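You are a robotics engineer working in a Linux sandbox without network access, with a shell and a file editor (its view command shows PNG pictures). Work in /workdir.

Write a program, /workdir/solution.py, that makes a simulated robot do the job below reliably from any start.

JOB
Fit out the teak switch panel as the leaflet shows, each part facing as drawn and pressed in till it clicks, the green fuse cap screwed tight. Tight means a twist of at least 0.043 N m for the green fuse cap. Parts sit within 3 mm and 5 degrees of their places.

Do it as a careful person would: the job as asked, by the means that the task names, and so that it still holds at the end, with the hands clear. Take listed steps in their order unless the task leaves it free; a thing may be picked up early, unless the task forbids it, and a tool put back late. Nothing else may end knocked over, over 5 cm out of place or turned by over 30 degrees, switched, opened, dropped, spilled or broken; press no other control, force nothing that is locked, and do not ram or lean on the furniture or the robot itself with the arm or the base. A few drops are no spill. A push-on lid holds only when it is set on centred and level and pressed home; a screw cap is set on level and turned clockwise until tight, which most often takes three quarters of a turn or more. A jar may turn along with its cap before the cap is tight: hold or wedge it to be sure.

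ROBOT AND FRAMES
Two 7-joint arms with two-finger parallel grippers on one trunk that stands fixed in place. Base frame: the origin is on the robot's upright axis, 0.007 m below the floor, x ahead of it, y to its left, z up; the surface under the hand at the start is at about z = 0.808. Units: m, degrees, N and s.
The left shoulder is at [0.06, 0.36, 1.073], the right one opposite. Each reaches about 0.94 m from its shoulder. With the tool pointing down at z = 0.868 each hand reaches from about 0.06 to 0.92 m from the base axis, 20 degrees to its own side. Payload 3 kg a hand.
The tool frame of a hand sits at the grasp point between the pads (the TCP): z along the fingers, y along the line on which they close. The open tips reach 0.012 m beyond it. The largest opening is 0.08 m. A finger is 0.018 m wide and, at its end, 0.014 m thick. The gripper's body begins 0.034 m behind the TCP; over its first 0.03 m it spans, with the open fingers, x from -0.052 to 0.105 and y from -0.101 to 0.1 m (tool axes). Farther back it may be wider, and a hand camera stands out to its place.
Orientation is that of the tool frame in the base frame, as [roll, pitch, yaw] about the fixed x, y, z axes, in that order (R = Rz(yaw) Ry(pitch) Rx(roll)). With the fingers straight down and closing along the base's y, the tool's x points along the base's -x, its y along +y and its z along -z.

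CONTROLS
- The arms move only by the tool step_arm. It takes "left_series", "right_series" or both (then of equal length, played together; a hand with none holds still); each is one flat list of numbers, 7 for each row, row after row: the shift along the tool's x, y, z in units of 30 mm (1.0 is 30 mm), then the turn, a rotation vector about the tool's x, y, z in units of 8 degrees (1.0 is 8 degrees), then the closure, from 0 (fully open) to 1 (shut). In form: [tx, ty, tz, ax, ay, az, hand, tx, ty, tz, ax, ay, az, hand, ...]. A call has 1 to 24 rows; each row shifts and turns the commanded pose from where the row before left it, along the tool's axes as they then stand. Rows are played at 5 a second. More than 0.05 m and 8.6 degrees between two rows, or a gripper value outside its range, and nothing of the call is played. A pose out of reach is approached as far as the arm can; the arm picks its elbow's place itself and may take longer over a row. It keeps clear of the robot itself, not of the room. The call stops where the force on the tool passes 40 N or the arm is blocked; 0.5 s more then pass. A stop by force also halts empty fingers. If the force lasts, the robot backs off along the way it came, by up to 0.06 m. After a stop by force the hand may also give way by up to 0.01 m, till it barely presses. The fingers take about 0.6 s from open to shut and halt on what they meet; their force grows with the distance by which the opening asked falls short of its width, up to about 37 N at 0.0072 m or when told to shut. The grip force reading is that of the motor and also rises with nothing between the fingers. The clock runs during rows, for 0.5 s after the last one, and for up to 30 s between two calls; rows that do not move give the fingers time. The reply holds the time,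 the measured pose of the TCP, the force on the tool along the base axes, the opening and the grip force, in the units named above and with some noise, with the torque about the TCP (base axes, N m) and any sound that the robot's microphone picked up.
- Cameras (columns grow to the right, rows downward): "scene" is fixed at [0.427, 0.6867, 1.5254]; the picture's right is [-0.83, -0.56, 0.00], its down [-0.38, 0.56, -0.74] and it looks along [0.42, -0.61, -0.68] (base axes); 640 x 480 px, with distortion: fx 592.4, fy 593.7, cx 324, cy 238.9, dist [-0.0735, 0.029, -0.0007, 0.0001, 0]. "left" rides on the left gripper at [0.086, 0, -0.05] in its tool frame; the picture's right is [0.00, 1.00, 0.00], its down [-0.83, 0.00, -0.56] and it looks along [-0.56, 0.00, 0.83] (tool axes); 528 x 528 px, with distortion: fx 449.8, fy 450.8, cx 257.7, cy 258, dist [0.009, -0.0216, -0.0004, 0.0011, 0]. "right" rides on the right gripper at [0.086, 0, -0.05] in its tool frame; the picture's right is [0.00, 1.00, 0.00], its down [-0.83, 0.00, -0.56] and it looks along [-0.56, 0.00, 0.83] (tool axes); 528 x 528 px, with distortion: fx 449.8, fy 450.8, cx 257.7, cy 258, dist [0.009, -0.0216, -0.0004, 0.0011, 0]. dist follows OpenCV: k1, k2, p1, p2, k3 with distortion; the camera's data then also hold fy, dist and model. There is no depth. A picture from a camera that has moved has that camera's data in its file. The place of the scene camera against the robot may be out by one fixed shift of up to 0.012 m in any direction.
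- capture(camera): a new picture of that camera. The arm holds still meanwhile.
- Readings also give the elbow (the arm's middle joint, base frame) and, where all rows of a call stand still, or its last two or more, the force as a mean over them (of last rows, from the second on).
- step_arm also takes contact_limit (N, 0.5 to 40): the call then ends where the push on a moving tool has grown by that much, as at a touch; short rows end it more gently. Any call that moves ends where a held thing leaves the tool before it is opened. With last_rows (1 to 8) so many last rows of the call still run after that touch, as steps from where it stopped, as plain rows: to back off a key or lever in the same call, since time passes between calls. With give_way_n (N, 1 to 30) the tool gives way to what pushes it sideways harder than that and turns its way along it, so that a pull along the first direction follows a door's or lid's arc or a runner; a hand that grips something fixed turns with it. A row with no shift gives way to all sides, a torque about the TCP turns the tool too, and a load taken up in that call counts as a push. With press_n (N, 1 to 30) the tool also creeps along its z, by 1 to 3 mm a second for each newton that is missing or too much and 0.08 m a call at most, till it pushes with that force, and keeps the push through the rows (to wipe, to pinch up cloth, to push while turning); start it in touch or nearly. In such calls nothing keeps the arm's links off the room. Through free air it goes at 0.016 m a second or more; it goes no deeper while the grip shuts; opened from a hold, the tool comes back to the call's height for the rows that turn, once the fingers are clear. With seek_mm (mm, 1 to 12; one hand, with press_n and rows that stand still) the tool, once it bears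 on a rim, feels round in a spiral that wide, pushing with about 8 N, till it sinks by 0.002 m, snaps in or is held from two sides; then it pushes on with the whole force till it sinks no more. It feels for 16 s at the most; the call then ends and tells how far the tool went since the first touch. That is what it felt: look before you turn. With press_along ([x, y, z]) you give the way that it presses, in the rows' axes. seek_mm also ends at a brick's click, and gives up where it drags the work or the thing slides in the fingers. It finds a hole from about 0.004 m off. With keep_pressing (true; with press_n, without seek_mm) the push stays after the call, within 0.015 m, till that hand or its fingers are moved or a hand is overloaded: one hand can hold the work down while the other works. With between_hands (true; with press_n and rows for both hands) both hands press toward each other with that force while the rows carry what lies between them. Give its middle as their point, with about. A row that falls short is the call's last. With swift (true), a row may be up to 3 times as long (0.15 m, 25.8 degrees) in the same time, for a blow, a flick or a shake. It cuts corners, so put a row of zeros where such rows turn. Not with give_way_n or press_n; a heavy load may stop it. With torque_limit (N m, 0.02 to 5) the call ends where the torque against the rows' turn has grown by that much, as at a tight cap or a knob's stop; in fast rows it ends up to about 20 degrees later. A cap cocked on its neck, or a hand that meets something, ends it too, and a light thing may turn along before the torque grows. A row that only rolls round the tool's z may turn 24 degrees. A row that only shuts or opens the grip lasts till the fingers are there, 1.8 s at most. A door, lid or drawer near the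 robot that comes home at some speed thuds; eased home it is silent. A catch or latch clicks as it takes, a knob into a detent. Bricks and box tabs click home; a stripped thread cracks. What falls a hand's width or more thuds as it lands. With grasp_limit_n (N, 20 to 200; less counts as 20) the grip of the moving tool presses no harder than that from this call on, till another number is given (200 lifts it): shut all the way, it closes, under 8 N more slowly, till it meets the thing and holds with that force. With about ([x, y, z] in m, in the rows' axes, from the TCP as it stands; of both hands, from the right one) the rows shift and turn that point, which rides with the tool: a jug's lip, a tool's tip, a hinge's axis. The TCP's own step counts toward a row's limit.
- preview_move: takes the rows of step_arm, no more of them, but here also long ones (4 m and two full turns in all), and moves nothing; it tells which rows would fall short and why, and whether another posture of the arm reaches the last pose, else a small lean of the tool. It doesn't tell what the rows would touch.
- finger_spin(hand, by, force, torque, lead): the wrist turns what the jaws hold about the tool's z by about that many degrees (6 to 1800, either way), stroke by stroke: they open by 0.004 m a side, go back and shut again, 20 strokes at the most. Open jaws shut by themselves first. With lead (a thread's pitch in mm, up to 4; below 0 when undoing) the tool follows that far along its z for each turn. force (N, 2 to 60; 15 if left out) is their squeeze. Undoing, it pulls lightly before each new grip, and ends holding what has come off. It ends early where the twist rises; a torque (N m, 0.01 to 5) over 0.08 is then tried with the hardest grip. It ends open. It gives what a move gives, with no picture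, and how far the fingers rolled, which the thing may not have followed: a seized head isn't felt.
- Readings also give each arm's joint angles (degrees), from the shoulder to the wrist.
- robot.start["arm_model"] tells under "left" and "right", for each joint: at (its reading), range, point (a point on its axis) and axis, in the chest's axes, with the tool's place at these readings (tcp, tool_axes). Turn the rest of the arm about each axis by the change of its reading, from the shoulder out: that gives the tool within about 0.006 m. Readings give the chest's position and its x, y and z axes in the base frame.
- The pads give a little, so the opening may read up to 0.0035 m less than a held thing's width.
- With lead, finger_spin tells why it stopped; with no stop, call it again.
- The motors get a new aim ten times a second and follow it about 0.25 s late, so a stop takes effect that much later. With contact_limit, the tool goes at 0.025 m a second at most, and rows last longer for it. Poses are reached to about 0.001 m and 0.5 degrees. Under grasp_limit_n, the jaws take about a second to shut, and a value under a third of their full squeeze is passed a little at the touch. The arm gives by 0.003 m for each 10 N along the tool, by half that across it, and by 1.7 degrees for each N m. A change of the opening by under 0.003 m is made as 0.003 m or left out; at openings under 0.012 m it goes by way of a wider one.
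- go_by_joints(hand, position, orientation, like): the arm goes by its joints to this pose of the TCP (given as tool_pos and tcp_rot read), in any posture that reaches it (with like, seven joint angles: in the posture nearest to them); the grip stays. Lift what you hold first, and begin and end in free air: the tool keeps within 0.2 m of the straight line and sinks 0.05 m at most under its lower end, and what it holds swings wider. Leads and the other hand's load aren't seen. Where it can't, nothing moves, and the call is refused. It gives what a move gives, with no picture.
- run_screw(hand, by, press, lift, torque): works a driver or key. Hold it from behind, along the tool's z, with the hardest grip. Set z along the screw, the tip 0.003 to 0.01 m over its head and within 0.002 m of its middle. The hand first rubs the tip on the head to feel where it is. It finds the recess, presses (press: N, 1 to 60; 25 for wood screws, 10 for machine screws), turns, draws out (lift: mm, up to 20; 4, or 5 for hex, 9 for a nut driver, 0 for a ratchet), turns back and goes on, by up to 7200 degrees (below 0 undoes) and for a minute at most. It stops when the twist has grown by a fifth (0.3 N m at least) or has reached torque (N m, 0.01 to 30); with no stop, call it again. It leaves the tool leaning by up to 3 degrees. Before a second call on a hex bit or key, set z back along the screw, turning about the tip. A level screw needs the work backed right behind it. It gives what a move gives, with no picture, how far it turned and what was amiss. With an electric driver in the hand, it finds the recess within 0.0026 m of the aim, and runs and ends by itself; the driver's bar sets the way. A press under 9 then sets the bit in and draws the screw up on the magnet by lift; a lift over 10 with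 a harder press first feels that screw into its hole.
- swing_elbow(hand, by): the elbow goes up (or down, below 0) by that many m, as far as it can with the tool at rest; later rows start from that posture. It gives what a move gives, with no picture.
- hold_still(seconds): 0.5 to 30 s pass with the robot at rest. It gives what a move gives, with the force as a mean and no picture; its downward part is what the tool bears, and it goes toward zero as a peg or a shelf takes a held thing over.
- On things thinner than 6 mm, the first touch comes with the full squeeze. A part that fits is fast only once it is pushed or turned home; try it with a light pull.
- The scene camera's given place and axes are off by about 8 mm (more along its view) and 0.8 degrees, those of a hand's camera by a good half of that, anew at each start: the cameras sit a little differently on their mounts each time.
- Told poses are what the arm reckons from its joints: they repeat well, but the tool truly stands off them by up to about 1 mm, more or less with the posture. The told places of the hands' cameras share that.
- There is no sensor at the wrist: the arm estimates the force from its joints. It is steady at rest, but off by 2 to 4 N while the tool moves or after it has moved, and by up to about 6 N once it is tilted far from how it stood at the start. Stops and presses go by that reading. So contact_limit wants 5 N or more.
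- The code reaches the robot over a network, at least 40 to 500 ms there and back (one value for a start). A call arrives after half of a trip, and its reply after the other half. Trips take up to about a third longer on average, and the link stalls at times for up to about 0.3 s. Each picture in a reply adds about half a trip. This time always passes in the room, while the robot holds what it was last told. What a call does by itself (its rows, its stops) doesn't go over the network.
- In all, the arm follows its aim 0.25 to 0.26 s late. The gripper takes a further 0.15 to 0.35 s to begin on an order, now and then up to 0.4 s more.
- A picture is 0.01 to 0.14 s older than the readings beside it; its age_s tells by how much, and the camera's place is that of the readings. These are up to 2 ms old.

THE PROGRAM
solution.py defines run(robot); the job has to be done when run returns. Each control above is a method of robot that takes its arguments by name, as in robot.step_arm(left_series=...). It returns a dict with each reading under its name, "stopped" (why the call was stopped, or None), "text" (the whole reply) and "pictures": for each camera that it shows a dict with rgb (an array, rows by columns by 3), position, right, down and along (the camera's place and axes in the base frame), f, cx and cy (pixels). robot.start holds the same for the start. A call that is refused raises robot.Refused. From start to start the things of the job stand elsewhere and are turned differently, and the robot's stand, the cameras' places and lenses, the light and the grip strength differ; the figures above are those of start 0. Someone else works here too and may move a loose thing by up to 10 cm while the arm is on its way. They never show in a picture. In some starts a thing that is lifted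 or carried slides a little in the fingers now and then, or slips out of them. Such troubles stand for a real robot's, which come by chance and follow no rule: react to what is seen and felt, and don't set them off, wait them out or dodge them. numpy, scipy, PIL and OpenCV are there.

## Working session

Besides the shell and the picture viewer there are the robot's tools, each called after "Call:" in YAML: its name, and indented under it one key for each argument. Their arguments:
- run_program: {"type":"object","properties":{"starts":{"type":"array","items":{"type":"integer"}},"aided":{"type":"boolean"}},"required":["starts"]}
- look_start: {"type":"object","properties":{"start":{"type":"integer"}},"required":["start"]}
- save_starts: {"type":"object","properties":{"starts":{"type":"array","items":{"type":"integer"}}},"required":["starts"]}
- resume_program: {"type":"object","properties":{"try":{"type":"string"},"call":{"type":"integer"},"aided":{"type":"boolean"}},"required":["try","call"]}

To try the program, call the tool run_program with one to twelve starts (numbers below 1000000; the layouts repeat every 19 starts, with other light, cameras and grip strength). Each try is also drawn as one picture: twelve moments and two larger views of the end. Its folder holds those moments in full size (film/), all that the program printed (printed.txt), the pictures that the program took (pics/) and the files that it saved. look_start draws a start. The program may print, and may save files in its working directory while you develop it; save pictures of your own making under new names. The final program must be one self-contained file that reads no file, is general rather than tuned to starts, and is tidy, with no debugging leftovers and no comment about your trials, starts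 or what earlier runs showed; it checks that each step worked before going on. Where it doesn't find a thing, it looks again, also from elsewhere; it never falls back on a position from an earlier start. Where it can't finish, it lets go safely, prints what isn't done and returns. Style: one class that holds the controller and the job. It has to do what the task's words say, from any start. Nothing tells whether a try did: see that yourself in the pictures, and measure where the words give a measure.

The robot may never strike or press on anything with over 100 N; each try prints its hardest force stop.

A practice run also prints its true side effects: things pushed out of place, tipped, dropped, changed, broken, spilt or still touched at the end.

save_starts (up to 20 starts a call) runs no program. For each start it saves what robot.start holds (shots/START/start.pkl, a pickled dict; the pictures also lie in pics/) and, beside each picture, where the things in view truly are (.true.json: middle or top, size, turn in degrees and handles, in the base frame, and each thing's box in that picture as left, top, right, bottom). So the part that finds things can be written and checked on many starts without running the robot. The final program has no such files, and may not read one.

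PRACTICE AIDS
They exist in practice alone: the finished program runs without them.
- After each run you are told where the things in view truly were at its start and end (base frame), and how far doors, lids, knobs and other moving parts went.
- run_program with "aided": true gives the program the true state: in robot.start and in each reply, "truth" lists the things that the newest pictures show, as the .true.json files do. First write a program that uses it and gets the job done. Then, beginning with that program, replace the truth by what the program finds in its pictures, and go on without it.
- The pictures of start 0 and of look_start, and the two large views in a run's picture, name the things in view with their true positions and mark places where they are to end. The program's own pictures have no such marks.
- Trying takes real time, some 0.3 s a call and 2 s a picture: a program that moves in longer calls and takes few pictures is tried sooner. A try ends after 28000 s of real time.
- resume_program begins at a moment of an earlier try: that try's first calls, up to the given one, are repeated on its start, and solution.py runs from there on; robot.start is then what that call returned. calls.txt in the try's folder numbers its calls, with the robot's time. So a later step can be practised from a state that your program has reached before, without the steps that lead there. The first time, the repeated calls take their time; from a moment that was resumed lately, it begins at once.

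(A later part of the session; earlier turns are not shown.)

View /tmp/a.png

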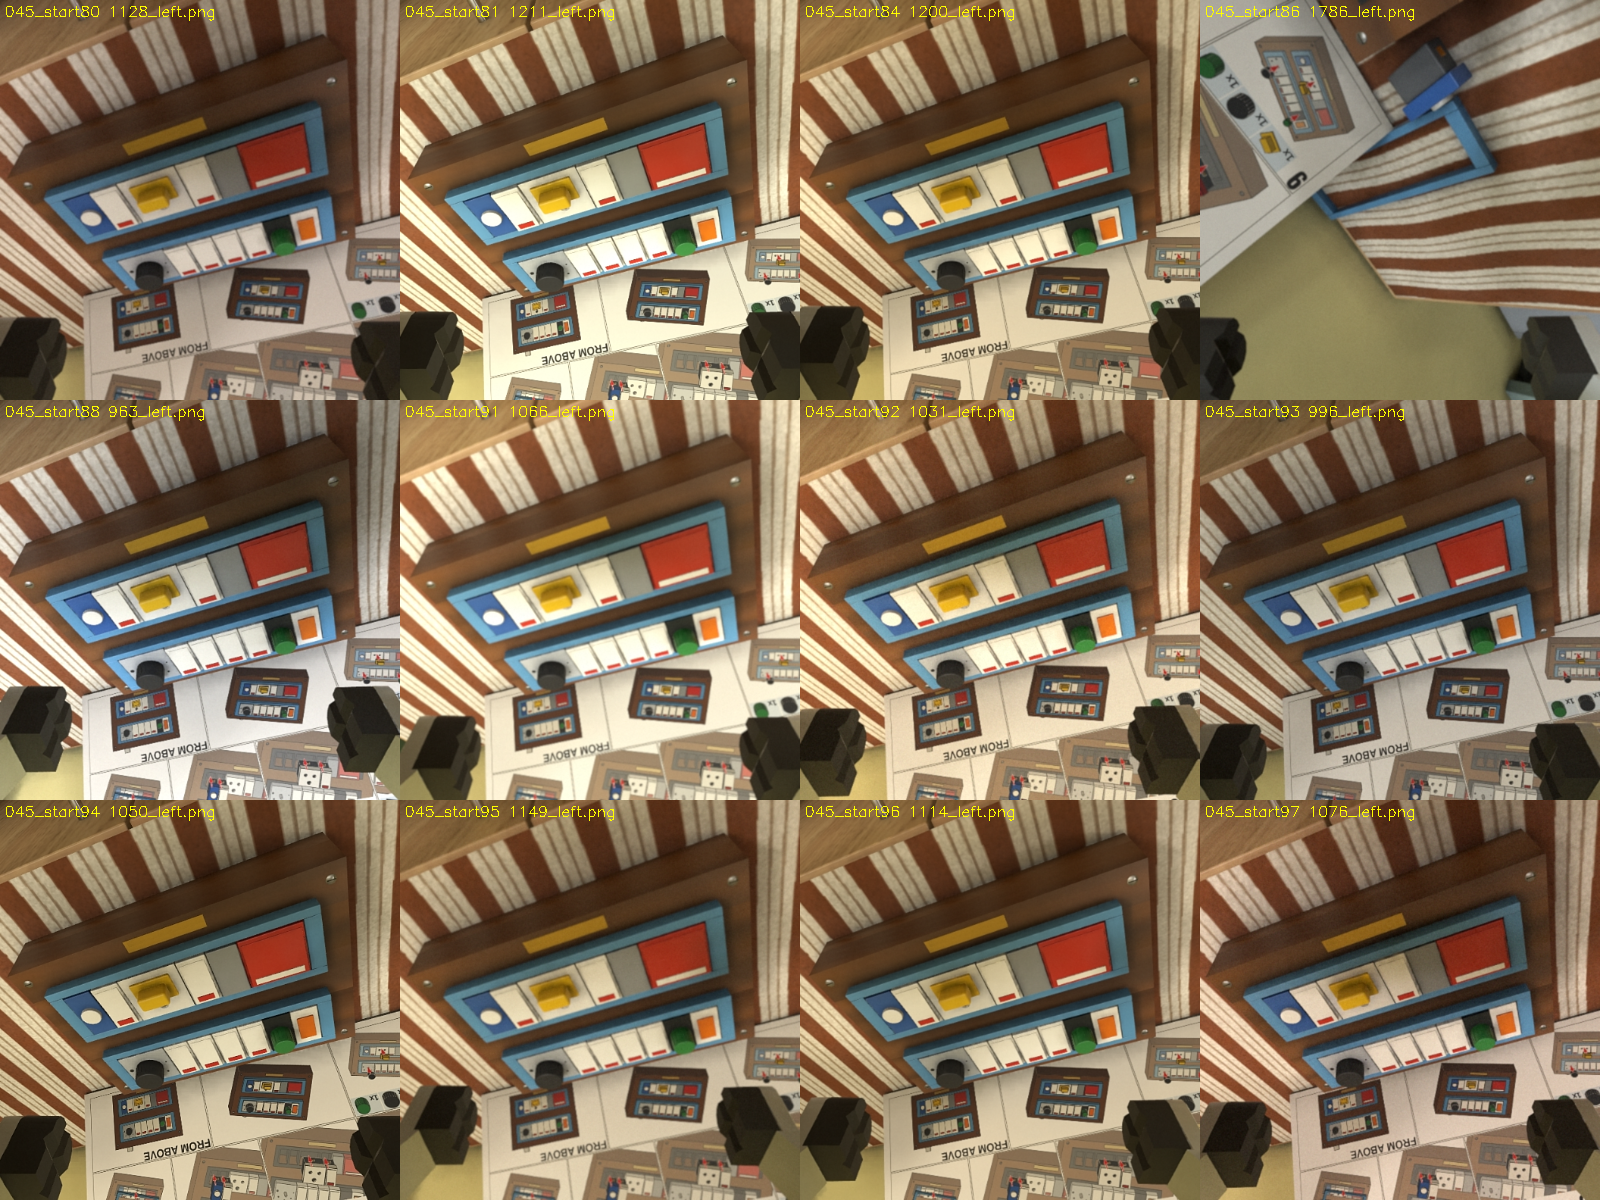

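```bash
cd /workdir && sed -n 268,345p runs/045_start86/log.txt | cut -c1-220; cat t_end.py
```

```text
  #610  l  [709.   46.2 879.5] F [1.8 0.9 7.5] op 0.0 
  #611  l  [709.6  46.3 878.8] F [-0.7  2.  13.6] op 0.0 
  #612  l  [709.7  46.3 878.2] F [-0.3  2.8 17. ] op 0.0 
  #613  l  [709.7  46.4 878.1] F [-3.3  2.2 21.9] op 0.0 
  #614  l  [709.5  46.4 873. ] F [ 0.   0.4 15.8] op 0.0 heard: snap
== seat 9 switch #615 cpu 338
  pick #615 left switch [-111.9  355.3   11.4] cost 7.3 w 45/54 54v > 30 final tcp [ 0.  -9.9  8.6]
   review #618 switch [-0.2 -0.7 -0.4 -0.4 -0.2 -0.9] sup 0.67 col 0.93 
   #621  l CL [661.1 375.  826. ] F [ 0.4 -0.8  4.5] op 53.8 
   #622  l G20 17N [661.1 375.  826.1] F [ 0.3 -0.8  4.5] op 44.6 
   #623  l G200 41N [661.1 375.  826.1] F [ 0.4 -0.7  4.5] op 44.2 
   hold #625 [-0.1  0.3 -0.1 -0.3  0.   0.2] sup 0.64 op 44.2 
   #627  l  [732.4 221.9 895.4] F [ 0.2 -2.8  2.5] op 31.2 stopped in row 17 (left hand): the held thing left the tool; the commanded pose is now the measured one
  !! carry #627 the switch has left the fingers
  #628  r  [ 559.7 -599.7 1092.9] F [ 0.1 -0.4  1.3] op 9.9 heard: thud
  #647 swing_elbow l [ 43.  34. -43.  88.  25.  63.  55.] [ 23.  28. -17.  89.   8.  60.  64.] moved 1.0 
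  #668 swing_elbow r [ 37.  24. -31. 101.  14.  53.  54.] [ 20.  21. -12. 101.   4.  52.  60.] moved 0.4 
 survey: missing {'switch': 1}  #712 cpu 449
   review #717 switch [ 0.3 -0.4 -0.5 -0.3  0.  -0.1] sup 0.54 col 0.77 
   #720  r CL [ 843.5 -347.3  839. ] F [ 1.1 -2.9  0. ] op 0.0 TOUCH23
   #722  r {'press_n': 5} [ 844.5 -328.2  838.7] F [ 0.3 -3.1  5.1] op 0.0 
  pick #723 right switch [ 105.2 -330.7   10.2] cost 10.2 w 45/54 4 > 5 [ -73.6 -290.2   11. ] tcp [ -0.  -13.9   7.9]
   review #727 switch [ 2.9 -0.2  0.   0.1 -0.5 -0. ] sup 0.74 col 0.78 
   #730  r CL [ 835.3 -324.8  828.7] F [ 0.4 -3.   0.9] op 54.1 
   #731  r G20 17N [ 835.3 -324.7  827.7] F [ 0.6 -2.1  1.6] op 44.5 
   #732  r G200 41N [ 835.3 -324.8  827.7] F [ 0.7 -2.2  1.6] op 44.0 
   hold #734 [-0.2  0.1 -0.3  0.1 -0.  -0. ] sup 0.61 op 44.0 
   hold #737 [ 0.   0.   0.1  0.1 -0.1 -0. ] sup 0.59 op 44.0 
   put #737 [ -73.6 -290.2   11. ] up 0.1 5
    #738  r CL [ 656.6 -275.3  827.6] F [ 0.3 -2.7  0.6] op 44.0 
  pick #740 left switch [ -72.5 -289.5   10.4] cost 2.0 w 45/54 55v > 30 final tcp [ 0.  -5.1  7.3]
   review #746 switch [-0.2 -0.3  0.4 -0.3  0.4 -1.6] sup 0.63 col 0.85 
   #749  l CL [ 655.6 -275.1  820.8] F [2.  3.9 2.3] op 53.8 
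   #750  l G20 17N [ 655.7 -275.   820.8] F [2.1 3.9 2.3] op 45.0 
   #751  l G200 43N [ 655.7 -275.   820.7] F [2.  3.9 2.3] op 45.0 
   hold #753 [-0.2  0.4 -0.3 -0.2  0.   0. ] sup 0.58 op 45.0 
   hold #757 [ 0.2  0.   0.2 -0.1 -0.  -0. ] sup 0.58 op 45.0 
   sight panel [0.18, -0.24, 0.45, -0.08, -0.07, -0.01] sup 0.36
   insert #757 30
    #758  l CL [707.2  18.2 883.7] F [ 0.5 -1.5  0. ] op 45.0 
    steer #764 [707.2  18.2 883.4] [-0.48, -0.31, 0.32, 0.09, -0.1, -0.3]
    #765  l CL [707.4  18.1 870.2] F [-0.4  0.6  1.5] op 45.0 TOUCH17
 press #768
  #771 swing_elbow l [  0.  48.  38.  78. -30.  64. -50.] [ 13.  43.  20.  79. -15.  61. -58.] moved 0.6 
  sight panel [-0.0, 0.0, 0.88, 0.03, -0.25, 0.0] sup 0.44
  seated #772 [-1.4 -0.3 13.5 -0.2 -4.8 -0. ]
  #774  l CL [709.4  24.2 886.5] F [ 0.7 -0.6  1.6] op 0.0 TOUCH14
  #776  l  [707.8  23.8 885.8] F [-1.4 -0.4  7.5] op 0.0 
  #777  l  [707.6  23.7 882.8] F [-2.3 -2.   7.9] op 0.0 
  #778  l  [707.3  23.6 882.1] F [-5.6  0.8 13.8] op 0.0 
  #779  l  [707.2  23.8 880.6] F [-3.3  0.  15.8] op 0.0 
  #780  l  [707.2  23.8 880.6] F [-4.9  0.8 20.5] op 0.0 
  #781  l  [706.9  23.6 878.2] F [-2.6  1.2 19.4] op 0.0 
  #782  l  [706.2  23.7 874.8] F [-3.3  3.6 19.9] op 0.0 heard: snap
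== seat 10 socket #783 cpu 481
  pick #783 right socket [  10.9 -249.7   22.2] cost 0.1 w 45/54 1 > 0 final tcp [0.  0.  8.7]
   review #788 socket [-0.3 -0.  -0.7  0.6  0.5  0.4] sup 0.69 col 0.95 
   #791  r CL [ 747.2 -240.7  835. ] F [ 0.  -3.  -0.7] op 54.1 
   #792  r G20 19N [ 747.6 -240.6  835. ] F [-0.4 -0.7 -0.5] op 45.0 
   #793  r G200 42N [ 747.6 -240.6  835. ] F [-0.8 -0.6 -0.4] op 44.6 
   hold #795 [ 0.1  0.1  0.1 -0.  -0.   0. ] sup 0.59 op 44.6 
   hold #799 [ 0.1  0.  -0.   0.  -0.  -0. ] sup 0.59 op 44.6 
   sight panel [0.03, -0.15, 0.43, 0.09, -0.21, 0.22] sup 0.46
   insert #799 0
    #800  r CL [706.1 -11.4 886. ] F [ 0.2 -1.  -0.1] op 44.6 
    steer #806 [706.4 -11.5 885.5] [-0.05, 0.14, 0.19, 0.01, -0.3, 0.29]
    #807  r CL [706.7 -11.2 861.8] F [ 1.8 -0.9  0.3] op 44.6 
    #808  r CL [706.7 -11.2 861.8] F [ 2.  -0.8  0.1] op 44.6 
 press #810
  sight panel [-0.09, -0.08, 0.22, -0.05, -0.11, 0.16] sup 0.39
  seated #813 [ 0.2 -0.6  1.7 -0.1  0.2  0.2]
  #815  r CL [706.5 -10.8 873.5] F [-0.5 -2.5 -0.3] op 0.0 TOUCH12
  #817  r  [706.6 -10.9 873.4] F [-3.3 -4.1  7.5] op 0.0 
  #818  r  [706.6 -10.9 873.3] F [-2.8 -3.  11.8] op 0.0 
  #819  r  [706.5 -10.9 873.2] F [-5.2 -4.1 18.3] op 0.0 
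  #820  r  [706.5 -11.1 872.4] F [-3.  -1.9 19.4] op 0.0 heard: snap
== seat 11 switch #821 cpu 489
 !! bring #821 no switch is in sight
"""t_end.py 032 -> /tmp/a.png: last hand-camera picture of each try"""
import sys,glob,cv2,numpy as np,os,pickle
tiles=[]
for r in sorted(glob.glob(f'runs/{sys.argv[1]}_start*')):
    fs=sorted(glob.glob(r+'/pics/*.png'),key=lambda f:int(os.path.basename(f).split('_')[0]))
    im=cv2.imread(fs[-1]); im=cv2.resize(im,(400,400))
    cv2.putText(im,r.split('/')[1]+' '+os.path.basename(fs[-1]),(4,16),0,.5,(0,255,255),1); tiles.append(im)
while len(tiles)%4: tiles.append(0*tiles[0])
cv2.imwrite('/tmp/a.png',np.vstack([np.hstack(tiles[i:i+4]) for i in range(0,len(tiles),4)]))
```

```bash
cd /workdir && cat t_scatter.py; python t_scatter.py 2>&1 | tail -30; ls runs/045_start86 | head -30; grep -n -E '^ *62[4-9]' runs/045_start86/calls.txt | cut -c1-300
```

```text
from dev import *
import re
for f in sorted(glob.glob('runs/0[2-9][0-9]_*/log.txt')):
    if int(f[5:8])<22 or int(f[5:8]) in (30,31): continue
    L=open(f).read().split('\n'); d=f[:-8]
    for i,l in enumerate(L):
        m=re.search(r'#(\d+)  (\w) .*?\[(.*?)\].*held thing left the tool',l)
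        if not m: continue
        V=[v for v in sorted(glob.glob(d+'/v*.pkl')) if int(v[-8:-4])<int(m[1])]
        if not V: continue
        v=pickle.load(open(V[-1],'rb')); st=v['state']
        if 'table' not in st: continue
        B=inverse(st['table']); T=B@v['view']['tool']; p=apply(B,np.array(m[3].split(),float)*MM)/MM
        nm=re.search(r'the (.*) has left',L[i+1]); s=next((x for x in L[i:] if 'survey:' in x),'')
        e=nm and re.search(nm[1][:8]+r' (-?\d+),(-?\d+),(-?\d+)',s)
        q=np.array(e.groups(),float) if e else np.full(3,np.nan)
        print(d[5:].replace('start',''),m[1],(nm and nm[1][:8]),'from',(T[:3,3]/MM).round(),'z',T[:2,2].round(1),'stop',p.round(),'lands',q[:2],'off',(q-p)[:2].round())
022_2 162 fuse hol from [   4. -302.   50.] z [-0.   0.6] stop [   7. -271.  100.] lands [  28. -346.] off [ 21. -75.]
022_2 722 None from [ 30. 195.  57.] z [-0.1 -0. ] stop [-109. -576.  287.] lands [nan nan] off [nan nan]
022_5 91 pilot la from [-101. -196.   55.] z [-0.1  0.5] stop [ -94. -183.  125.] lands [nan nan] off [nan nan]
027_0 502 main swi from [  10. -216.   76.] z [-0. -0.] stop [  10. -217.   61.] lands [   9. -210.] off [-1.  7.]
027_15 640 switch from [202. 349.  50.] z [ 0.6 -0.5] stop [140. 270.  55.] lands [162. 277.] off [22.  7.]
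027_15 718 switch from [ -72. -288.   52.] z [0.  0.4] stop [  34. -220.   97.] lands [  37. -218.] off [3. 2.]
029_21 344 switch from [-74. 312.  50.] z [0.1 0.1] stop [-74. 312.  53.] lands [-64. 315.] off [10.  3.]
029_21 524 blank from [ 97. 367.  49.] z [ 0.5 -0.5] stop [ 93. 220. 120.] lands [155. 233.] off [62. 13.]
029_21 939 bell pus from [-45. 280.  48.] z [0.3 0.4] stop [-41. 277. 101.] lands [ 20. 271.] off [61. -6.]
029_22 1044 cover fr from [  51. -226.   44.] z [ 0.1 -0.1] stop [  51. -226.   98.] lands [  58. -224.] off [7. 2.]
029_24 439 main swi from [  -9. -184.   60.] z [-0. -0.] stop [-29. -39. 101.] lands [-24. -68.] off [  5. -29.]
029_36 794 socket g from [ 148. -344.   53.] z [-0.   0.2] stop [ 135. -323.   99.] lands [  71. -295.] off [-64.  28.]
032_39 150 fuse hol from [ -91. -382.   49.] z [-0.  -0.1] stop [  34. -220.   70.] lands [ 107. -195.] off [73. 25.]
043_61 149 fuse hol from [ 109. -328.   53.] z [-0.1 -0. ] stop [ -91. -178.   55.] lands [ -84. -163.] off [ 7. 15.]
043_61 436 switch from [ -83. -299.   51.] z [ 0.4 -0.3] stop [ -53. -282.   67.] lands [-108. -289.] off [-55.  -7.]
043_61 547 regulato from [ -7. 191.  60.] z [0.3 0.1] stop [ -4. 176. 125.] lands [-42. 245.] off [-38.  69.]
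043_64 483 blank from [ 83. 347.  38.] z [ 0.  -0.7] stop [ 80. 326.  59.] lands [ 76. 384.] off [-4. 58.]
043_64 1005 socket g from [ 204. -264.   54.] z [0.5 0.4] stop [  55. -233.   66.] lands [  43. -280.] off [-12. -47.]
043_70 596 switch from [159. 339.  44.] z [0.4 0.2] stop [-44. 290.  51.] lands [-52. 280.] off [ -8. -10.]
043_77 205 switch from [-117.  300.   28.] z [ 0.8 -0.2] stop [-84. 268.  72.] lands [nan nan] off [nan nan]
043_78 438 main swi from [ 186. -335.   62.] z [ 0.2 -0.4] stop [ 186. -335.  178.] lands [ 256. -319.] off [70. 16.]
043_78 580 switch from [ 33. 194.  53.] z [-0.2 -0. ] stop [ 26. 241.  55.] lands [ 38. 253.] off [12. 12.]
045_81 107 pilot la from [ -95. -181.   76.] z [0.4 0.2] stop [ -92. -179.   39.] lands [ -86. -176.] off [6. 3.]
045_81 354 switch from [ 43. 196.  59.] z [ 0.1 -0.6] stop [ 45. 184.  48.] lands [ 45. 180.] off [ 0. -4.]
045_81 493 switch from [-44. 322.  62.] z [-0.   0.5] stop [ 42. 273.  65.] lands [ 36. 284.] off [-6. 11.]
045_84 626 switch from [ 107. -334.   53.] z [ 0.5 -0.1] stop [  90. -273.   52.] lands [ 102. -328.] off [ 12. -55.]
045_86 627 switch from [-107.  360.   38.] z [-0.6 -0.6] stop [-28. 211.  92.] lands [nan nan] off [nan nan]
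045_96 818 cover fr from [ 113. -260.   45.] z [0.2 0. ] stop [ 114. -259.   46.] lands [ 160. -257.] off [46.  2.]
calls.txt
film
film.png
log.txt
o0082_review.jpg
o0089_hold.jpg
o0093_hold.jpg
o0102_review.jpg
o0109_hold.jpg
o0114_hold.jpg
o0114_sight.jpg
o0131_seated.jpg
o0131_sight.jpg
o0144_review.jpg
o0151_hold.jpg
o0156_hold.jpg
o0156_sight.jpg
o0170_seated.jpg
o0170_sight.jpg
o0183_review.jpg
o0190_hold.jpg
o0193_hold.jpg
o0193_sight.jpg
o0208_seated.jpg
o0208_sight.jpg
o0222_review.jpg
o0229_hold.jpg
o0234_hold.jpg
o0240_review.jpg
o0247_hold.jpg
624:624 1251.8 s step_arm
625:625 1251.9 s capture
626:626 1255.0 s preview_move
627:627 1258.7 s step_arm
628:628 1260.3 s step_arm
629:629 1261.5 s step_arm
```

```bash
cd /workdir && wc -l src/*.py && cat src/h_job.py
```

```text
    98 src/a_geometry.py
   244 src/b_shapes.py
   200 src/c_vision.py
   252 src/c_vision2.py
   263 src/d_arm.py
   237 src/e_control.py
   316 src/f_looking.py
   189 src/g_planning.py
   354 src/h_job.py
  2153 total
    # Handling parts.

    def hover(self, arm, tool, target):
        """Takes a picture of a thing from a little above and behind a tool pose."""
        poses = np.array([shift(z=up * MM) @ tool @ shift(z=-back * MM)
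                          for up in (20, 35, 50, 70, 100) for back in (10, 25, 40, 55, 75)])
        seen = apply_each(np.linalg.inv(poses @ arm.mount), apply(target.pose, [target.form.middle]))[:, 0]
        self.map_out()
        view = self.look_from(arm, poses, 20 * (seen[:, 1] / seen[:, 2]) ** 2 + 30 * seen[:, 2])
        view.close = True
        return view

    def straddle(self, arm, part, tool):
        """Lowers the fingers round a part, as narrow and as far to one side as its neighbours ask for."""
        width = opening_for(tool, apply(part.pose, part.form.corners))
        asides, savings = np.array([(0, 0), (0, 2), (0, 4), (-1, 2), (1, 2), (-1, 3.5), (1, 3.5)]).T * MM
        tools, openings = np.array([tool @ shift(y=y) for y in asides]), np.minimum(width - savings, OPEN)
        gaps = np.full(len(tools), 4 * MM)
        for form, pose in self.things(part):
            points = apply_each(inverse(pose) @ tools, finger_points(openings))
            gaps = np.min([gaps, *(depth(hull, points).min(1) for hull in form.hulls)], axis=0)
        best = np.argmax(gaps - 0.5 * (abs(asides) + savings / 2))
        arm.opening = openings[best]
        self.travel(arm, shift(*0.028 * across(UP, tool[:3, 1])) @ tools[best])
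        if self.ease(arm, tools[best], 3 * MM) > 4 * MM:
            raise RuntimeError(f"the fingers met something over the {part.name}")

    def pick(self, plan):
        """Picks a part up, unless a close look shows that a new plan is needed."""
        arm, part = plan.arm, plan.part
        name, planned = part.name, part.pose
        self.review(self.hover(arm, plan.pick, part), part)
        if part.name != name or distance(part.pose, planned) > 3 * MM or angle(part.pose, planned) > 8:
            return False
        tool = part.pose @ inverse(planned) @ plan.pick
        self.straddle(arm, part, tool)
        width = self.pinch(arm)
        if width < plan.width / 2:
            raise RuntimeError(f"the fingers missed the {name}")
        error = departure(self.tool(arm), tool, tool) * [1, 0, 1, 0, 1, 0] * UNITS
        part.grasp, part.width, part.picked, arm.held = plan.grasp @ nudge(error), width + MM, tool, part
        self.loose = [other for other in self.loose if other is not part]
        self.sounds = ""
        if self.on_panel(part) and self.ease(arm, shift(z=0.02) @ tool, 2 * MM) > 3 * MM:
            self.ease(arm, tool, 2 * MM)
            self.release(arm)
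            self.balks = 0
            raise RuntimeError(f"the {name} does not come out of the panel")
        self.lift(arm, self.lift_off(tool)[2, 3] - arm.aim[2, 3])
        view = self.look(arm)
        self.check_square(view, part)
        self.check_hold(arm, view)
        return True

    def release(self, arm):
        part = arm.held
        part.pose = self.tool(arm) @ inverse(part.grasp)
        arm.aim = self.tool(arm)
        self.set_grip(arm, opening_for(part.grasp, part.form.corners))
        arm.held = None
        self.loose.append(part)
        self.lift(arm, 0.04)

    def carry(self, arm, direct):
        """Takes the held part to its seat, or to a place for a new grip."""
        part, misses = arm.held, 0
        for _ in range(7):
            seat = self.seat_for(part)
            plan = self.plan(part, seat, arm, direct and misses < 3 and seat is SEATS[len(self.fitted)])
            if plan.cost >= HIT:
                break
            host, entry = self.host_of(plan, seat), seat.entry
            on_host = host and inverse(host.pose) @ plan.place
            if not self.try_travel(arm, shift(z=entry + 0.016 if host else 0.03) @ plan.place @ part.grasp):
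                continue
            view = self.look(arm)
            if not self.check_hold(arm, view) or part.name != seat.name:
                continue
            if host is None:
                self.check_neighbours(view, part)
                return self.put_down(arm, plan.place)
            if self.insert(arm, self.sight(view, host, part) @ on_host, entry, misses):
                return self.release(arm)
            misses += 1
        raise RuntimeError(f"the {part.name} does not go to its place in this grip")

    def host_of(self, plan, seat):
        """What the part is to be stuck into, if anything."""
        if plan.final:
            return self.panel
        for block in self.loose if seat.name in BLOCK_HOLES else ():
            if block.name == "block" and distance(plan.place, block.pose @ BLOCK_HOLES[seat.name]) < MM:
                return block
        return None

    def put_down(self, arm, place):
        if self.ease(arm, place @ arm.held.grasp, 2 * MM) > 4 * MM:
            raise RuntimeError(f"something lies where the {arm.held.name} was to be set down")
        self.release(arm)

    def insert(self, arm, place, entry, misses):
        """Feeds the held part in, as deep as the hand has room; tells whether it went in."""
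        def entered():
            return rim[2, 3] - self.tool(arm)[2, 3] > min(depth - 1.5 * MM, 0.3 * entry + 1.5 * MM)

        part = arm.held
        rim = shift(z=entry) @ place @ part.grasp
        depths = np.arange(4 * MM, entry, MM / 2)
        costs = self.effort(arm, np.array([shift(z=-depth) @ rim for depth in depths]),
                            np.full(len(depths), opening_for(part.grasp, part.form.corners)))
        depth = depths[costs < costs[0] + 3].max(initial=depths[0])
        self.ease(arm, shift(z=4 * MM) @ rim, 3 * MM)
        if self.tool(arm)[2, 3] - rim[2, 3] < 6 * MM:
            self.steer(arm, shift(z=4 * MM) @ rim)
            self.ease(arm, shift(z=-4 * MM - depth) @ arm.aim, MM)
            if misses and not entered():
                self.play(arm, [arm.aim] * 3, press_n=8, seek_mm=3, press_along=list(-arm.aim[2, :3]))
                arm.aim = self.tool(arm)
        if entered():
            return True
        self.lift(arm, 0.012)
        return False

    def drag(self, part, stuck):
        """Draws a part that is awkward to pinch over the cloth; tells whether it has set about that."""
        plan, planned = self.plan_drag(part, stuck), part.pose
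        if plan is None:
            return False
        arm = plan.arm
        self.review(self.hover(arm, plan.tool, part), part)
        if distance(part.pose, planned) < 3 * MM:
            arm.opening = 0
            self.travel(arm, shift(z=0.015) @ plan.tool)
            if self.ease(arm, shift(z=-6 * MM) @ plan.tool, MM) > 9 * MM:
                raise RuntimeError(f"the fingers met something over the {part.name}")
            self.play(arm, straight(arm.aim, plan.motion @ arm.aim, 4 * MM),
                      press_n=5, press_along=list(-arm.aim[2, :3]))
            arm.aim, part.pose = self.tool(arm), plan.motion @ part.pose
            self.lift(arm, 0.04)
        return True

    def rake(self, part):
        """Draws a part that is out of reach nearer with a cover frame."""
        plans = [self.plan_rake(part, frame) for frame in self.loose if frame.name == "cover frame" != part.name]
        plan = min(plans, key=lambda plan: plan.cost, default=Record(cost=HIT))
        if plan.cost >= HIT:
            raise RuntimeError(f"the {part.name} cannot be taken hold of")
        if self.pick(plan):
            arm, frame = plan.arm, plan.part
            self.map_out()
            self.travel(arm, shift(z=0.04) @ plan.place @ frame.grasp)
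            view = self.look(arm)
            self.check_hold(arm, view)
            self.check_neighbours(view, frame)
            if self.ease(arm, shift(z=2 * MM) @ plan.place @ frame.grasp, 2 * MM) > 3 * MM:
                raise RuntimeError(f"the cover frame does not go round the {part.name}")
            self.ease(arm, plan.motion @ arm.aim, 3 * MM)
            self.put_down(arm, shift(z=-2 * MM) @ arm.aim @ inverse(frame.grasp))
            self.survey()

    def come_over(self, seat, part, tips, opening):
        """Brings a hand over a part in its seat and checks the part; gives the arm and the best tool pose."""
        place = self.panel.pose @ seat.place
        self.map_out(part)
        costs = [self.effort(arm, shift(z=seat.loose) @ place @ tips, np.full(len(tips), opening))
                 + [angle(arm.aim, place @ tip) / 100 + 8 * (1 + tip[2, 2]) for tip in tips]
                 + 2 * distance(arm.aim, place) + self.qualms(arm, place @ tips) for arm in self.arms]
        arm, tip = np.unravel_index(np.argmin(costs), np.shape(costs))
        arm, tip = self.arms[arm], tips[tip]
        view = self.hover(arm, shift(z=part.pose[2, 3] - place[2, 3]) @ place @ tip, part)
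        place = self.sight(view, self.panel) @ seat.place
        self.check_seated(view, part, place, seat.entry)
        arm.opening = opening
        return arm, place @ tip, part.pose[2, 3] - place[2, 3]

    def press(self, seat, part):
        """Presses a part home with the fingertips."""
        opening, height = (v * MM for v in PRESS_SPOTS.get(part.name, (0, part.form.high[2] / MM)))
        tips = fingertips(range(90, 450, 180 if part.name in ("cover frame", "bell push") else 15), 30)
        arm, tool, proud = self.come_over(seat, part, shift(z=height + 0.01) @ tips, opening)
        self.follow(arm, straight(arm.aim, shift(z=proud) @ tool, 0.01))
        self.ease(arm, shift(z=-0.014) @ tool, 1.5 * MM)
        for _ in range(14):
            force = np.array(self.reply[arm.name + "_force"])
            if "snap" in self.sounds or force[2] > 35:
                break
            self.play(arm, [shift(*(force - [0, 0, 42]) / [6, 6, 9] * MM) @ arm.aim] * 2)
        self.lift(arm, 0.04)
        if "snap" not in self.sounds:
            self.balks += 1
            raise RuntimeError(f"the {part.name} did not click")

    def screw(self, seat, part):
        """Turns the cap till the twist stops it, and makes sure with a new grip."""
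        tips = np.array([shift(z=18 * MM) @ lean(tilt, toward) @ turn("z", yaw) @ DOWN for yaw in range(0, 360, 15)
                         for tilt, toward in [(0, 0), *itertools.product((2, 4, 6), range(-30, 31, 30))]])
        arm, tool, proud = self.come_over(seat, part, tips, 30 * MM)
        self.follow(arm, straight(arm.aim, shift(z=0.02) @ tool, 0.01))
        self.steer(arm, shift(z=proud) @ tool)
        rolled = []
        while len(rolled) < 5 and self.ask("finger_spin", arm, by=720, force=15, torque=TWIST, lead=1.5):
            rolled.append(self.reply["fingers rolled"])
            if "rose to the torque" in self.reply["text"] and len(rolled) > 1 and rolled[-1] < 20:
                self.set_grip(arm, 30 * MM)
                self.lift(arm, 0.03)
                if self.come_over(seat, part, tips, 30 * MM)[2] < MM:
                    return
                break
        self.balks += 1
        raise RuntimeError("the fuse cap did not screw down tight")

    # The job.

    def seat_for(self, part):
        return next(seat for seat in SEATS[len(self.fitted):] if seat.name == part.name)

    def on_panel(self, part):
        return (abs(apply(inverse(self.panel.pose) @ part.pose, part.form.middle)[:2]) < PANEL.high[:2]).all()

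    def stands_in(self, seat, part):
        off = inverse(self.panel.pose @ seat.place) @ part.pose
        return (part.name == seat.name and np.linalg.norm(off[:2, 3]) < 4 * MM and off[2, 3] < seat.entry - 2 * MM
                and min(angle(off, alike) for alike in symmetries(part.name)) < 11)

    def far_off(self, part):
        return min(np.linalg.norm(apply(part.pose, part.form.middle) - arm.shoulder) for arm in self.arms) > 0.9

    def choose(self, seat):
        """The plan for the handiest part for a seat.

        Parts that have strayed onto the panel come first, and so do far ones while a frame is there to rake with.
        """
        parts = [part for part in self.loose if self.on_panel(part) and part.name != "block"]
        if seat.name == "cover frame":
            parts = parts or [part for part in self.loose if self.far_off(part) and part.name in SMALL]
        parts = parts or [part for part in self.loose if part.name == seat.name]
        if not parts:
            raise RuntimeError(f"no {seat.name} is in sight")
        plans = []
        for part in sorted(parts, key=lambda part: part.pose[0, 3] - part.pose[2, 2]):
            if all(plan.cost > 8 for plan in plans):
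                plans.append(self.plan(part, self.seat_for(part), direct=part.name == seat.name and self.balks < 2))
        return min(plans, key=lambda plan: plan.cost)

    def bring(self, seat):
        """Brings a part into a seat, loosely. One that has twice not gone home is taken out for a fresh start."""
        for count in range(14):
            for part in self.loose:
                if self.stands_in(seat, part) and self.balks < 2:
                    return part
            plan = self.choose(seat)
            if self.drag(plan.part, plan.cost >= HIT):
                continue
            if plan.cost >= HIT:
                self.rake(plan.part)
            elif self.pick(plan):
                direct, self.balks = self.balks < 2, 0
                self.carry(plan.arm, direct)
                if (plan.final or count > 3) and not self.on_panel(plan.part):
                    plan.arm.mishaps.append(plan.pick)
        raise RuntimeError(f"the {seat.name} does not come to lie well")

    def free_hands(self):
        """Lifts the hands clear, and sets down what they still hold."""
        for arm in self.arms:
            part, arm.held, arm.aim = arm.held, None, self.tool(arm)
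            if part is None and arm.opening == 0:
                self.set_grip(arm, self.reply[arm.name + "_opening"] + PLAY)
            for _ in range(3):
                if arm.aim[2, 3] < self.table[2, 3] + 0.112:
                    self.lift(arm, self.table[2, 3] + 0.115 - arm.aim[2, 3])
                    arm.aim = self.tool(arm)
            self.set_grip(arm, arm.opening)
            if part and self.reply[arm.name + "_opening"] > 2 * MM:
                arm.held = part
                self.set_aside(arm)

    def set_aside(self, arm):
        """Sets the held part down by feel on a bare spot, if it can be done, the way up that it was found."""
        part = arm.held
        self.map_out()
        reach = apply(inverse(part.grasp), part.form.edge[::4])
        poses = np.array([shift(*apply(self.table, [*spot, 0.025])) @ turn("z", yaw) @ rigid(facing[:3, :3], [0, 0, 0])
                          for facing in (part.picked, DOWN) for spot in self.free_spots() for yaw in range(0, 360, 20)])
        shadow = apply_each(inverse(self.table) @ poses, reach) * [1, 1, 0] + [0, 0, 14.5 * MM]
        costs = self.effort(arm, poses, np.full(len(poses), part.width + 2 * PLAY)) + np.linspace(0, 8, len(poses))
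        costs += nearness(self.relief, shadow, (HIT, HIT, BARRED, 2)) + BARRED * (inland(shadow).min(1) < 0.02)
        for _ in range(4):
            pose = poses[np.argmin(costs + 2 * self.qualms(arm, poses))]
            if self.try_travel(arm, shift(z=0.09) @ pose):
                if self.ease(arm, shift(z=-0.015) @ pose, 3 * MM) < 0.04:
                    self.set_grip(arm, part.width + 2 * PLAY)
                    arm.held = None
                    return self.lift(arm, 0.09)
                self.lift(arm, 0.03)
            arm.mishaps.append(pose)
        raise RuntimeError(f"there is no room to set the {part.name} down")

    def fill(self, seat):
        """Fits a part in a seat. After any trouble it takes stock of the table and goes on from there."""
        self.sounds, self.balks = "", 0
        for attempt in range(ATTEMPTS):
            try:
                if attempt or not self.loose:
                    self.free_hands()
                    self.survey()
                part = self.bring(seat)
                (self.screw if seat.name == "fuse cap" else self.press)(seat, part)
            except self.troubles as trouble:
                print(f"Trouble: {trouble}.")
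                for arm in self.arms:
                    if distance(arm.aim, arm.home) > 0.02:
                        arm.mishaps.append(arm.aim)
            else:
                part.pose = self.panel.pose @ seat.place
                self.loose = [other for other in self.loose if other is not part]
                self.fitted.append(part)
                for arm in self.arms:
                    arm.mishaps.clear()
                return
        raise RuntimeError(f"the {seat.name} could not be fitted")

    def get_ready(self):
        self.find_panel()
        poses = [self.calibrate(arm) for arm in self.arms]
        self.set_room(poses[0] @ nudge(departure(*poses[::-1], poses[0]) * UNITS / 2))

    def withdraw(self):
        """Lets go of what is held, and takes both hands clear of the work."""
        for arm in self.arms:
            if arm.held:
                self.ease(arm, shift(z=self.table[2, 3] - arm.aim[2, 3]) @ arm.aim, 3 * MM)
                self.release(arm)
        for arm in self.arms:
            self.go_home(arm)

    def work(self):
        try:
            self.get_ready()
            while len(self.fitted) < len(SEATS):
                self.fill(SEATS[len(self.fitted)])
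            self.inspect()
            print("All parts have clicked home and the fuse cap is tight.")
        except self.troubles as trouble:
            print(f"Stopping: {trouble}. Left to fit: {', '.join(self.wanted()[:-1]) or 'nothing'}.")
        for step in (self.free_hands, self.withdraw) if self.panel else ():
            try:
                step()
            except self.troubles as trouble:
                print(f"Trouble: {trouble}.")


def run(robot):
    PanelFitter(robot).work()
```

```bash
cd /workdir && ls runs/045_start86 | grep -v -E '^(o|v|s)[0-9]' ; ls runs/045_start86/film; tail -20 runs/045_start86/printed.txt | cut -c1-300; cat src/e_control.py
```

```text
calls.txt
film
film.png
log.txt
pics
printed.txt
solution.py
00_0s.png
01_51s.png
02_160s.png
03_266s.png
04_565s.png
05_879s.png
06_1202s.png
07_1523s.png
08_2105s.png
09_2602s.png
10_3385s.png
11_3576s.png
!! carry #369 the bell push is no longer where it was
!! carry #627 the switch has left the fingers
!! bring #821 no switch is in sight
!! bring #905 no switch is in sight
!! bring #988 no switch is in sight
!! rake #1076 the switch cannot be taken hold of
!! rake #1160 the switch cannot be taken hold of
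!! rake #1203 the switch cannot be taken hold of
!! rake #1289 the switch cannot be taken hold of
!! bring #1372 no switch is in sight
!! bring #1457 no switch is in sight
!! bring #1543 no switch is in sight
!! bring #1628 no switch is in sight
!! bring #1713 no switch is in sight
!! fill #1713 the switch could not be fitted
Stopping: the switch could not be fitted. Left to fit: switch, bell push, cover frame, cover frame, socket guard, knob, fuse cap.
fitted 11 calls 1717 cpu 1415
class PanelFitter:
    """The robot's controller, what it has seen of the table, and the steps of the job.

    A step that does not work out raises RuntimeError.
    """

    def __init__(self, robot):
        self.robot, self.reply = robot, robot.start
        self.troubles = (RuntimeError, np.linalg.LinAlgError, robot.Refused)
        self.arms = [self.new_arm("right", -1), self.new_arm("left", 1)]
        self.panel = self.table = self.leaflet = self.relief = None
        self.loose, self.fitted = [], []
        self.sounds, self.balks = "", 0
        self.chance = np.random.default_rng(0)

    def new_arm(self, name, side):
        chest = rigid(np.transpose(self.reply["chest axes"]), self.reply["chest position"])
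        arm = Record(name=name, side=side, shoulder=apply(chest, [0.06, 0.36 * side, 0]),
                     home=chest @ shift(0.56, 0.6 * side, 0.02) @ turn("z", 25 * side) @ DOWN,
                     opening=OPEN, held=None, creams=[(5.1, 0.07, -0.17)], mishaps=[])
        arm.aim = self.tool(arm)
        arm.mount = arm.told_mount = inverse(arm.aim) @ camera_pose(self.reply["pictures"][name])
        return arm

    # Moving.

    def tool(self, arm):
        facing = Rotation.from_euler("xyz", self.reply[arm.name + "_tcp_rot"], degrees=True)
        return rigid(facing.as_matrix(), self.reply[arm.name + "_tool_pos"])

    def call(self, control, **arguments):
        """Calls the robot, and keeps its latest readings and what it heard."""
        reply = getattr(self.robot, control)(**arguments)
        self.sounds += " ".join(line for line in reply["text"].splitlines() if line.startswith("heard"))
        if control not in ("capture", "preview_move"):
            self.reply = reply
        return reply

    def ask(self, control, arm, **arguments):
        """Runs one of the robot's own routines, unless it refuses."""
        try:
            self.call(control, hand=arm.name, **arguments)
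        except self.robot.Refused:
            return False
        arm.aim = self.tool(arm)
        return True

    def play(self, arm, poses, **options):
        """Takes the tool through poses, and tells whether it got there without a stop."""
        for first in range(0, len(poses), 24):
            batch = [arm.aim, *poses[first:first + 24]]
            self.call("step_arm", **{arm.name + "_series": rows(batch, arm.opening)}, **options)
            arm.aim = self.tool(arm) if self.reply["stopped"] else batch[-1]
            if arm.held and "left the tool" in str(self.reply["stopped"]):
                raise RuntimeError(f"the {arm.held.name} has left the fingers")
            if self.reply["stopped"]:
                return False
        return True

    def follow(self, arm, poses):
        """A move through free air."""
        goal = poses[-1]
        for _ in range(3):
            if not self.play(arm, [*poses, goal]):
                raise RuntimeError(f"the {arm.name} arm was stopped: {self.reply['stopped']}")
            if distance(self.tool(arm), goal) < 1.5 * MM and angle(self.tool(arm), goal) < 1.2:
                return
            if np.linalg.norm(self.reply[arm.name + "_force"]) > 9:
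                break
            arm.aim = self.tool(arm)
            poses = straight(arm.aim, goal)
        raise RuntimeError(f"the {arm.name} arm falls short of its aim")

    def steer(self, arm, goal):
        """Brings the tool to a pose near by as exactly as the joints' friction allows."""
        self.follow(arm, straight(arm.aim, goal, 8 * MM) + [goal] * 2)
        for gain in (0, 0.6, 0.6, 0, 0.6):
            error = departure(goal, self.tool(arm), goal) * UNITS
            if np.linalg.norm(error * [1, 1, 1, 0.04, 0.04, 0.04]) < 0.2 * MM:
                return
            self.play(arm, [goal @ nudge(gain * error) @ inverse(goal) @ arm.aim] * 3)

    def lift(self, arm, height):
        self.play(arm, straight(arm.aim, shift(z=height) @ arm.aim, 0.01))

    def ease(self, arm, goal, stride):
        """Goes toward a pose till something is touched, and tells how far from it that ended."""
        if not self.play(arm, straight(arm.aim, goal, stride) + [goal], contact_limit=8):
            self.play(arm, [arm.aim])
        return abs(self.tool(arm)[2, 3] - goal[2, 3])

    def set_grip(self, arm, opening, **options):
        arm.opening = min(opening, OPEN)
        self.play(arm, [arm.aim] * 3, **options)

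    def pinch(self, arm):
        """Shuts the fingers, gently till they have met what is between them; gives its width."""
        for squeeze in (20, 200):
            self.set_grip(arm, 0, grasp_limit_n=squeeze)
        return self.reply[arm.name + "_opening"]

    def try_travel(self, arm, goal):
        """Goes to a pose with the elbow up, if need be from a fresh posture; tells whether there was a way."""
        for other in self.arms:
            if other is not arm and distance(other.aim, other.home) > 0.02:
                self.go_home(other)
        poses = self.route(arm, goal).poses
        open_way = self.reaches(arm, poses)
        if not open_way and not arm.held:
            self.go_home(arm)
            poses = self.route(arm, goal).poses
            open_way = self.reaches(arm, poses)
        if not open_way:
            arm.mishaps.append(goal)
            return False
        self.follow(arm, poses)
        if abs(self.reply[arm.name + "_joint angles"][2]) > 30:
            self.ask("swing_elbow", arm, by=0.2)
        return True

    def travel(self, arm, goal):
        if not self.try_travel(arm, goal):
            raise RuntimeError(f"the {arm.name} arm finds no way")

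    def go_home(self, arm):
        """Takes an arm aside, and straightens its posture if it has wound itself up."""
        if not self.route(arm, arm.home).poses:
            self.lift(arm, 0.08)
        self.play(arm, self.route(arm, arm.home).poses or straight(arm.aim, arm.home))
        joints, fresh = self.reply[arm.name + "_joint angles"], [25 * arm.side, 2, 0, 114, 0, 64, 0]
        if abs(np.subtract(joints, fresh)).max() > 45 and self.tool(arm)[2, 3] > arm.home[2, 3] - 0.08:
            facing = Rotation.from_matrix(arm.home[:3, :3]).as_euler("xyz", degrees=True)
            self.ask("go_by_joints", arm, position=arm.home[:3, 3].tolist(), orientation=facing.tolist(), like=fresh)
        if distance(self.tool(arm), arm.aim) > 0.01 or angle(self.tool(arm), arm.aim) > 4:
            arm.aim = self.tool(arm)

    def reaches(self, arm, poses):
        stride = max(2, len(poses) // 23 + 1)
        series = rows([arm.aim, *poses[::-stride][::-1]], arm.opening)
        return bool(poses) and "fall short" not in self.call("preview_move", **{arm.name + "_series": series})["text"]

    def route(self, arm, goal):
        """The way to a pose that keeps best clear of the room and of the arm's limits; without poses if none does.

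        A held part is kept low and away from the table's edge.
        """
        start, end = (np.r_[pose[:3, 3], *lean_and_yaw(pose)] for pose in (arm.aim, goal))
        yaw = start[6] + (end[6] - start[6] + 180) % 360 - 180
        best = Record(cost=HIT - BARRED, peril=0, poses=[])
        for detours in self.detours(arm, goal, start, end):
            for end[6], stops in itertools.product((yaw, yaw - np.copysign(360, yaw - start[6])), detours):
                poses = through([start, *(np.r_[s[:6], start[6] + s[6] * (end[6] - start[6])] for s in stops), end])
                if abs(np.diff(posture(arm, poses).spin)).max() > 90:
                    continue
                costs, perils = self.hazards(arm, poses)
                granted = np.full(len(poses), min(max(costs[0], costs[-1]), 3))
                for k in (0, -1):
                    granted[abs(poses - poses[k])[:, :2].max((1, 2)) < 1e-4] = max(costs[k], granted.min())
                cost = (0.05 + (costs - granted).clip(0) + 8 * perils).sum() + 200 * perils.max()
                if arm.held:
                    cost += (poses[:, 2, 3] - self.table[2, 3]).sum()
                if cost < best.cost:
                    best = Record(cost=cost, peril=perils.max(), poses=list(poses[2::2]))
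            if best.cost < (18 if arm.held else 10):
                break
        return best

    def hazards(self, arm, poses):
        """What tool poses on a way cost, and in what peril they put the held part."""
        if arm.held is None:
            return self.effort(arm, poses, np.full(len(poses), arm.opening), moving=True), np.zeros(len(poses))
        load = apply(inverse(arm.held.grasp), arm.held.form.edge[::4])
        return (self.effort(arm, poses, np.full(len(poses), arm.held.width), load, moving=True),
                peril(apply_each(inverse(self.table) @ poses, load)))

    def steps_inland(self, arm, pose):
        """For several heights, the level step that takes the held part best away from the edge before it is raised."""
        if self.hazards(arm, shift(z=0.05) @ pose[None])[1] < 0.01:
            return
        steps = np.array([(self.table @ turn("z", toward))[:3, 0] * length
                          for toward in range(0, 360, 15) for length in (0.03, 0.06, 0.1, 0.15)])
        for up in (0, 0.015, 0.03, 0.045):
            ways = [[*np.linspace(0, step, 11) + up * UP, step + 0.05 * UP] for step in steps]
            poses = np.array([shift(*place) @ pose for way in ways for place in way])
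            costs, perils = (values.reshape(len(steps), -1) for values in self.hazards(arm, poses))
            yield steps[np.argmin(costs.max(1) + 100 * (perils.max(1) + perils[:, -1]))] + up * UP

    def detours(self, arm, goal, start, end):
        """Stops to go by, plain ways first. Their yaw is given as a share of the whole turn."""
        def stop(near, z, inward, upright, share):
            place = near[:2] + inward * (np.array([0.58, 0.5 * (near[1] + 0.2 * arm.side)]) - near[:2])
            return np.r_[place, max(z, near[2]), near[3:6] * (1 - upright), share]

        def climb(near, step, z, share):
            inner = near + np.pad(step, (0, 4))
            return [stop(near, inner[2], 0, 0, share), stop(inner, 0, 0, 0, share), stop(inner, z, 0, 0, share)]

        heights = self.table[2, 3] + np.array([0.055, 0.07, 0.085, 0.1, 0.125, 0.17, 0.23]) if self.panel else [0]
        firsts, lasts = ([np.zeros(3), *self.steps_inland(arm, pose)] for pose in (arm.aim, goal))
        yield [[]] + [climb(start, first, z, 0) + climb(end, last, z, 1)[::-1]
                      for z in heights for first in firsts for last in lasts]
        yield [[stop(start, z, 0, 0, 0), stop(start, z, *leaving, share), stop(end, z, *coming, 1 - share),
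                stop(end, z, 0, 0, 1)]
               for z in heights[-4:] for share in (0, 0.3)
               for leaving, coming in itertools.product(((0, 1), (0.5, 0), (0.8, 1)), repeat=2)]

    def effort(self, arm, poses, openings, load=None, moving=False):
        """What tool poses cost in nearness to the arm's limits and to things; BARRED or more rules one out."""
        stance = posture(arm, poses)
        costs = ((1 - stance.leeway).clip(0) ** 2).sum(0) + 200 * (-stance.leeway).clip(0).sum(0)
        if self.panel is None:
            return costs
        back = inverse(self.table)
        poses = back @ poses
        centres = apply(back, stance.knuckles)[:, :, None]
        groups = [(lambda k: apply_each(poses[k], finger_points(openings[k])), "load" if moving else "fingers"),
                  (lambda k: apply_each(poses[k], BODY_POINTS), "wrist" if moving else "body"),
                  (lambda k: (centres[k] + BALL_POINTS).reshape(len(k), 6 * len(BALL_POINTS), 3), "wrist")]
        if load is not None:
            groups.append((lambda k: apply_each(poses[k], load), "load"))
        for points, kind in groups:
            live = np.flatnonzero(moving | (costs < BARRED))
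            costs[live] += nearness(self.relief, points(live), NEARNESS_COSTS[kind])
        return np.where(moving | (costs < BARRED), costs, np.inf)

    def qualms(self, arm, poses):
        """A cost for tool poses that are like those at which something has gone wrong."""
        return sum(2.5 * (np.linalg.norm((poses - mishap) * [2.3, 2.3, 2.3, 6], axis=(1, 2)) < 1)
                   for mishap in arm.mishaps)

    def map_out(self, *left_out):
        """Draws the relief of all things but those left out."""
        self.relief = room_relief().copy()
        for thing in [self.panel, *self.loose, *self.fitted]:
            if not any(thing is other for other in left_out):
                raise_relief(self.relief, thing.form, inverse(self.table) @ thing.pose)
```

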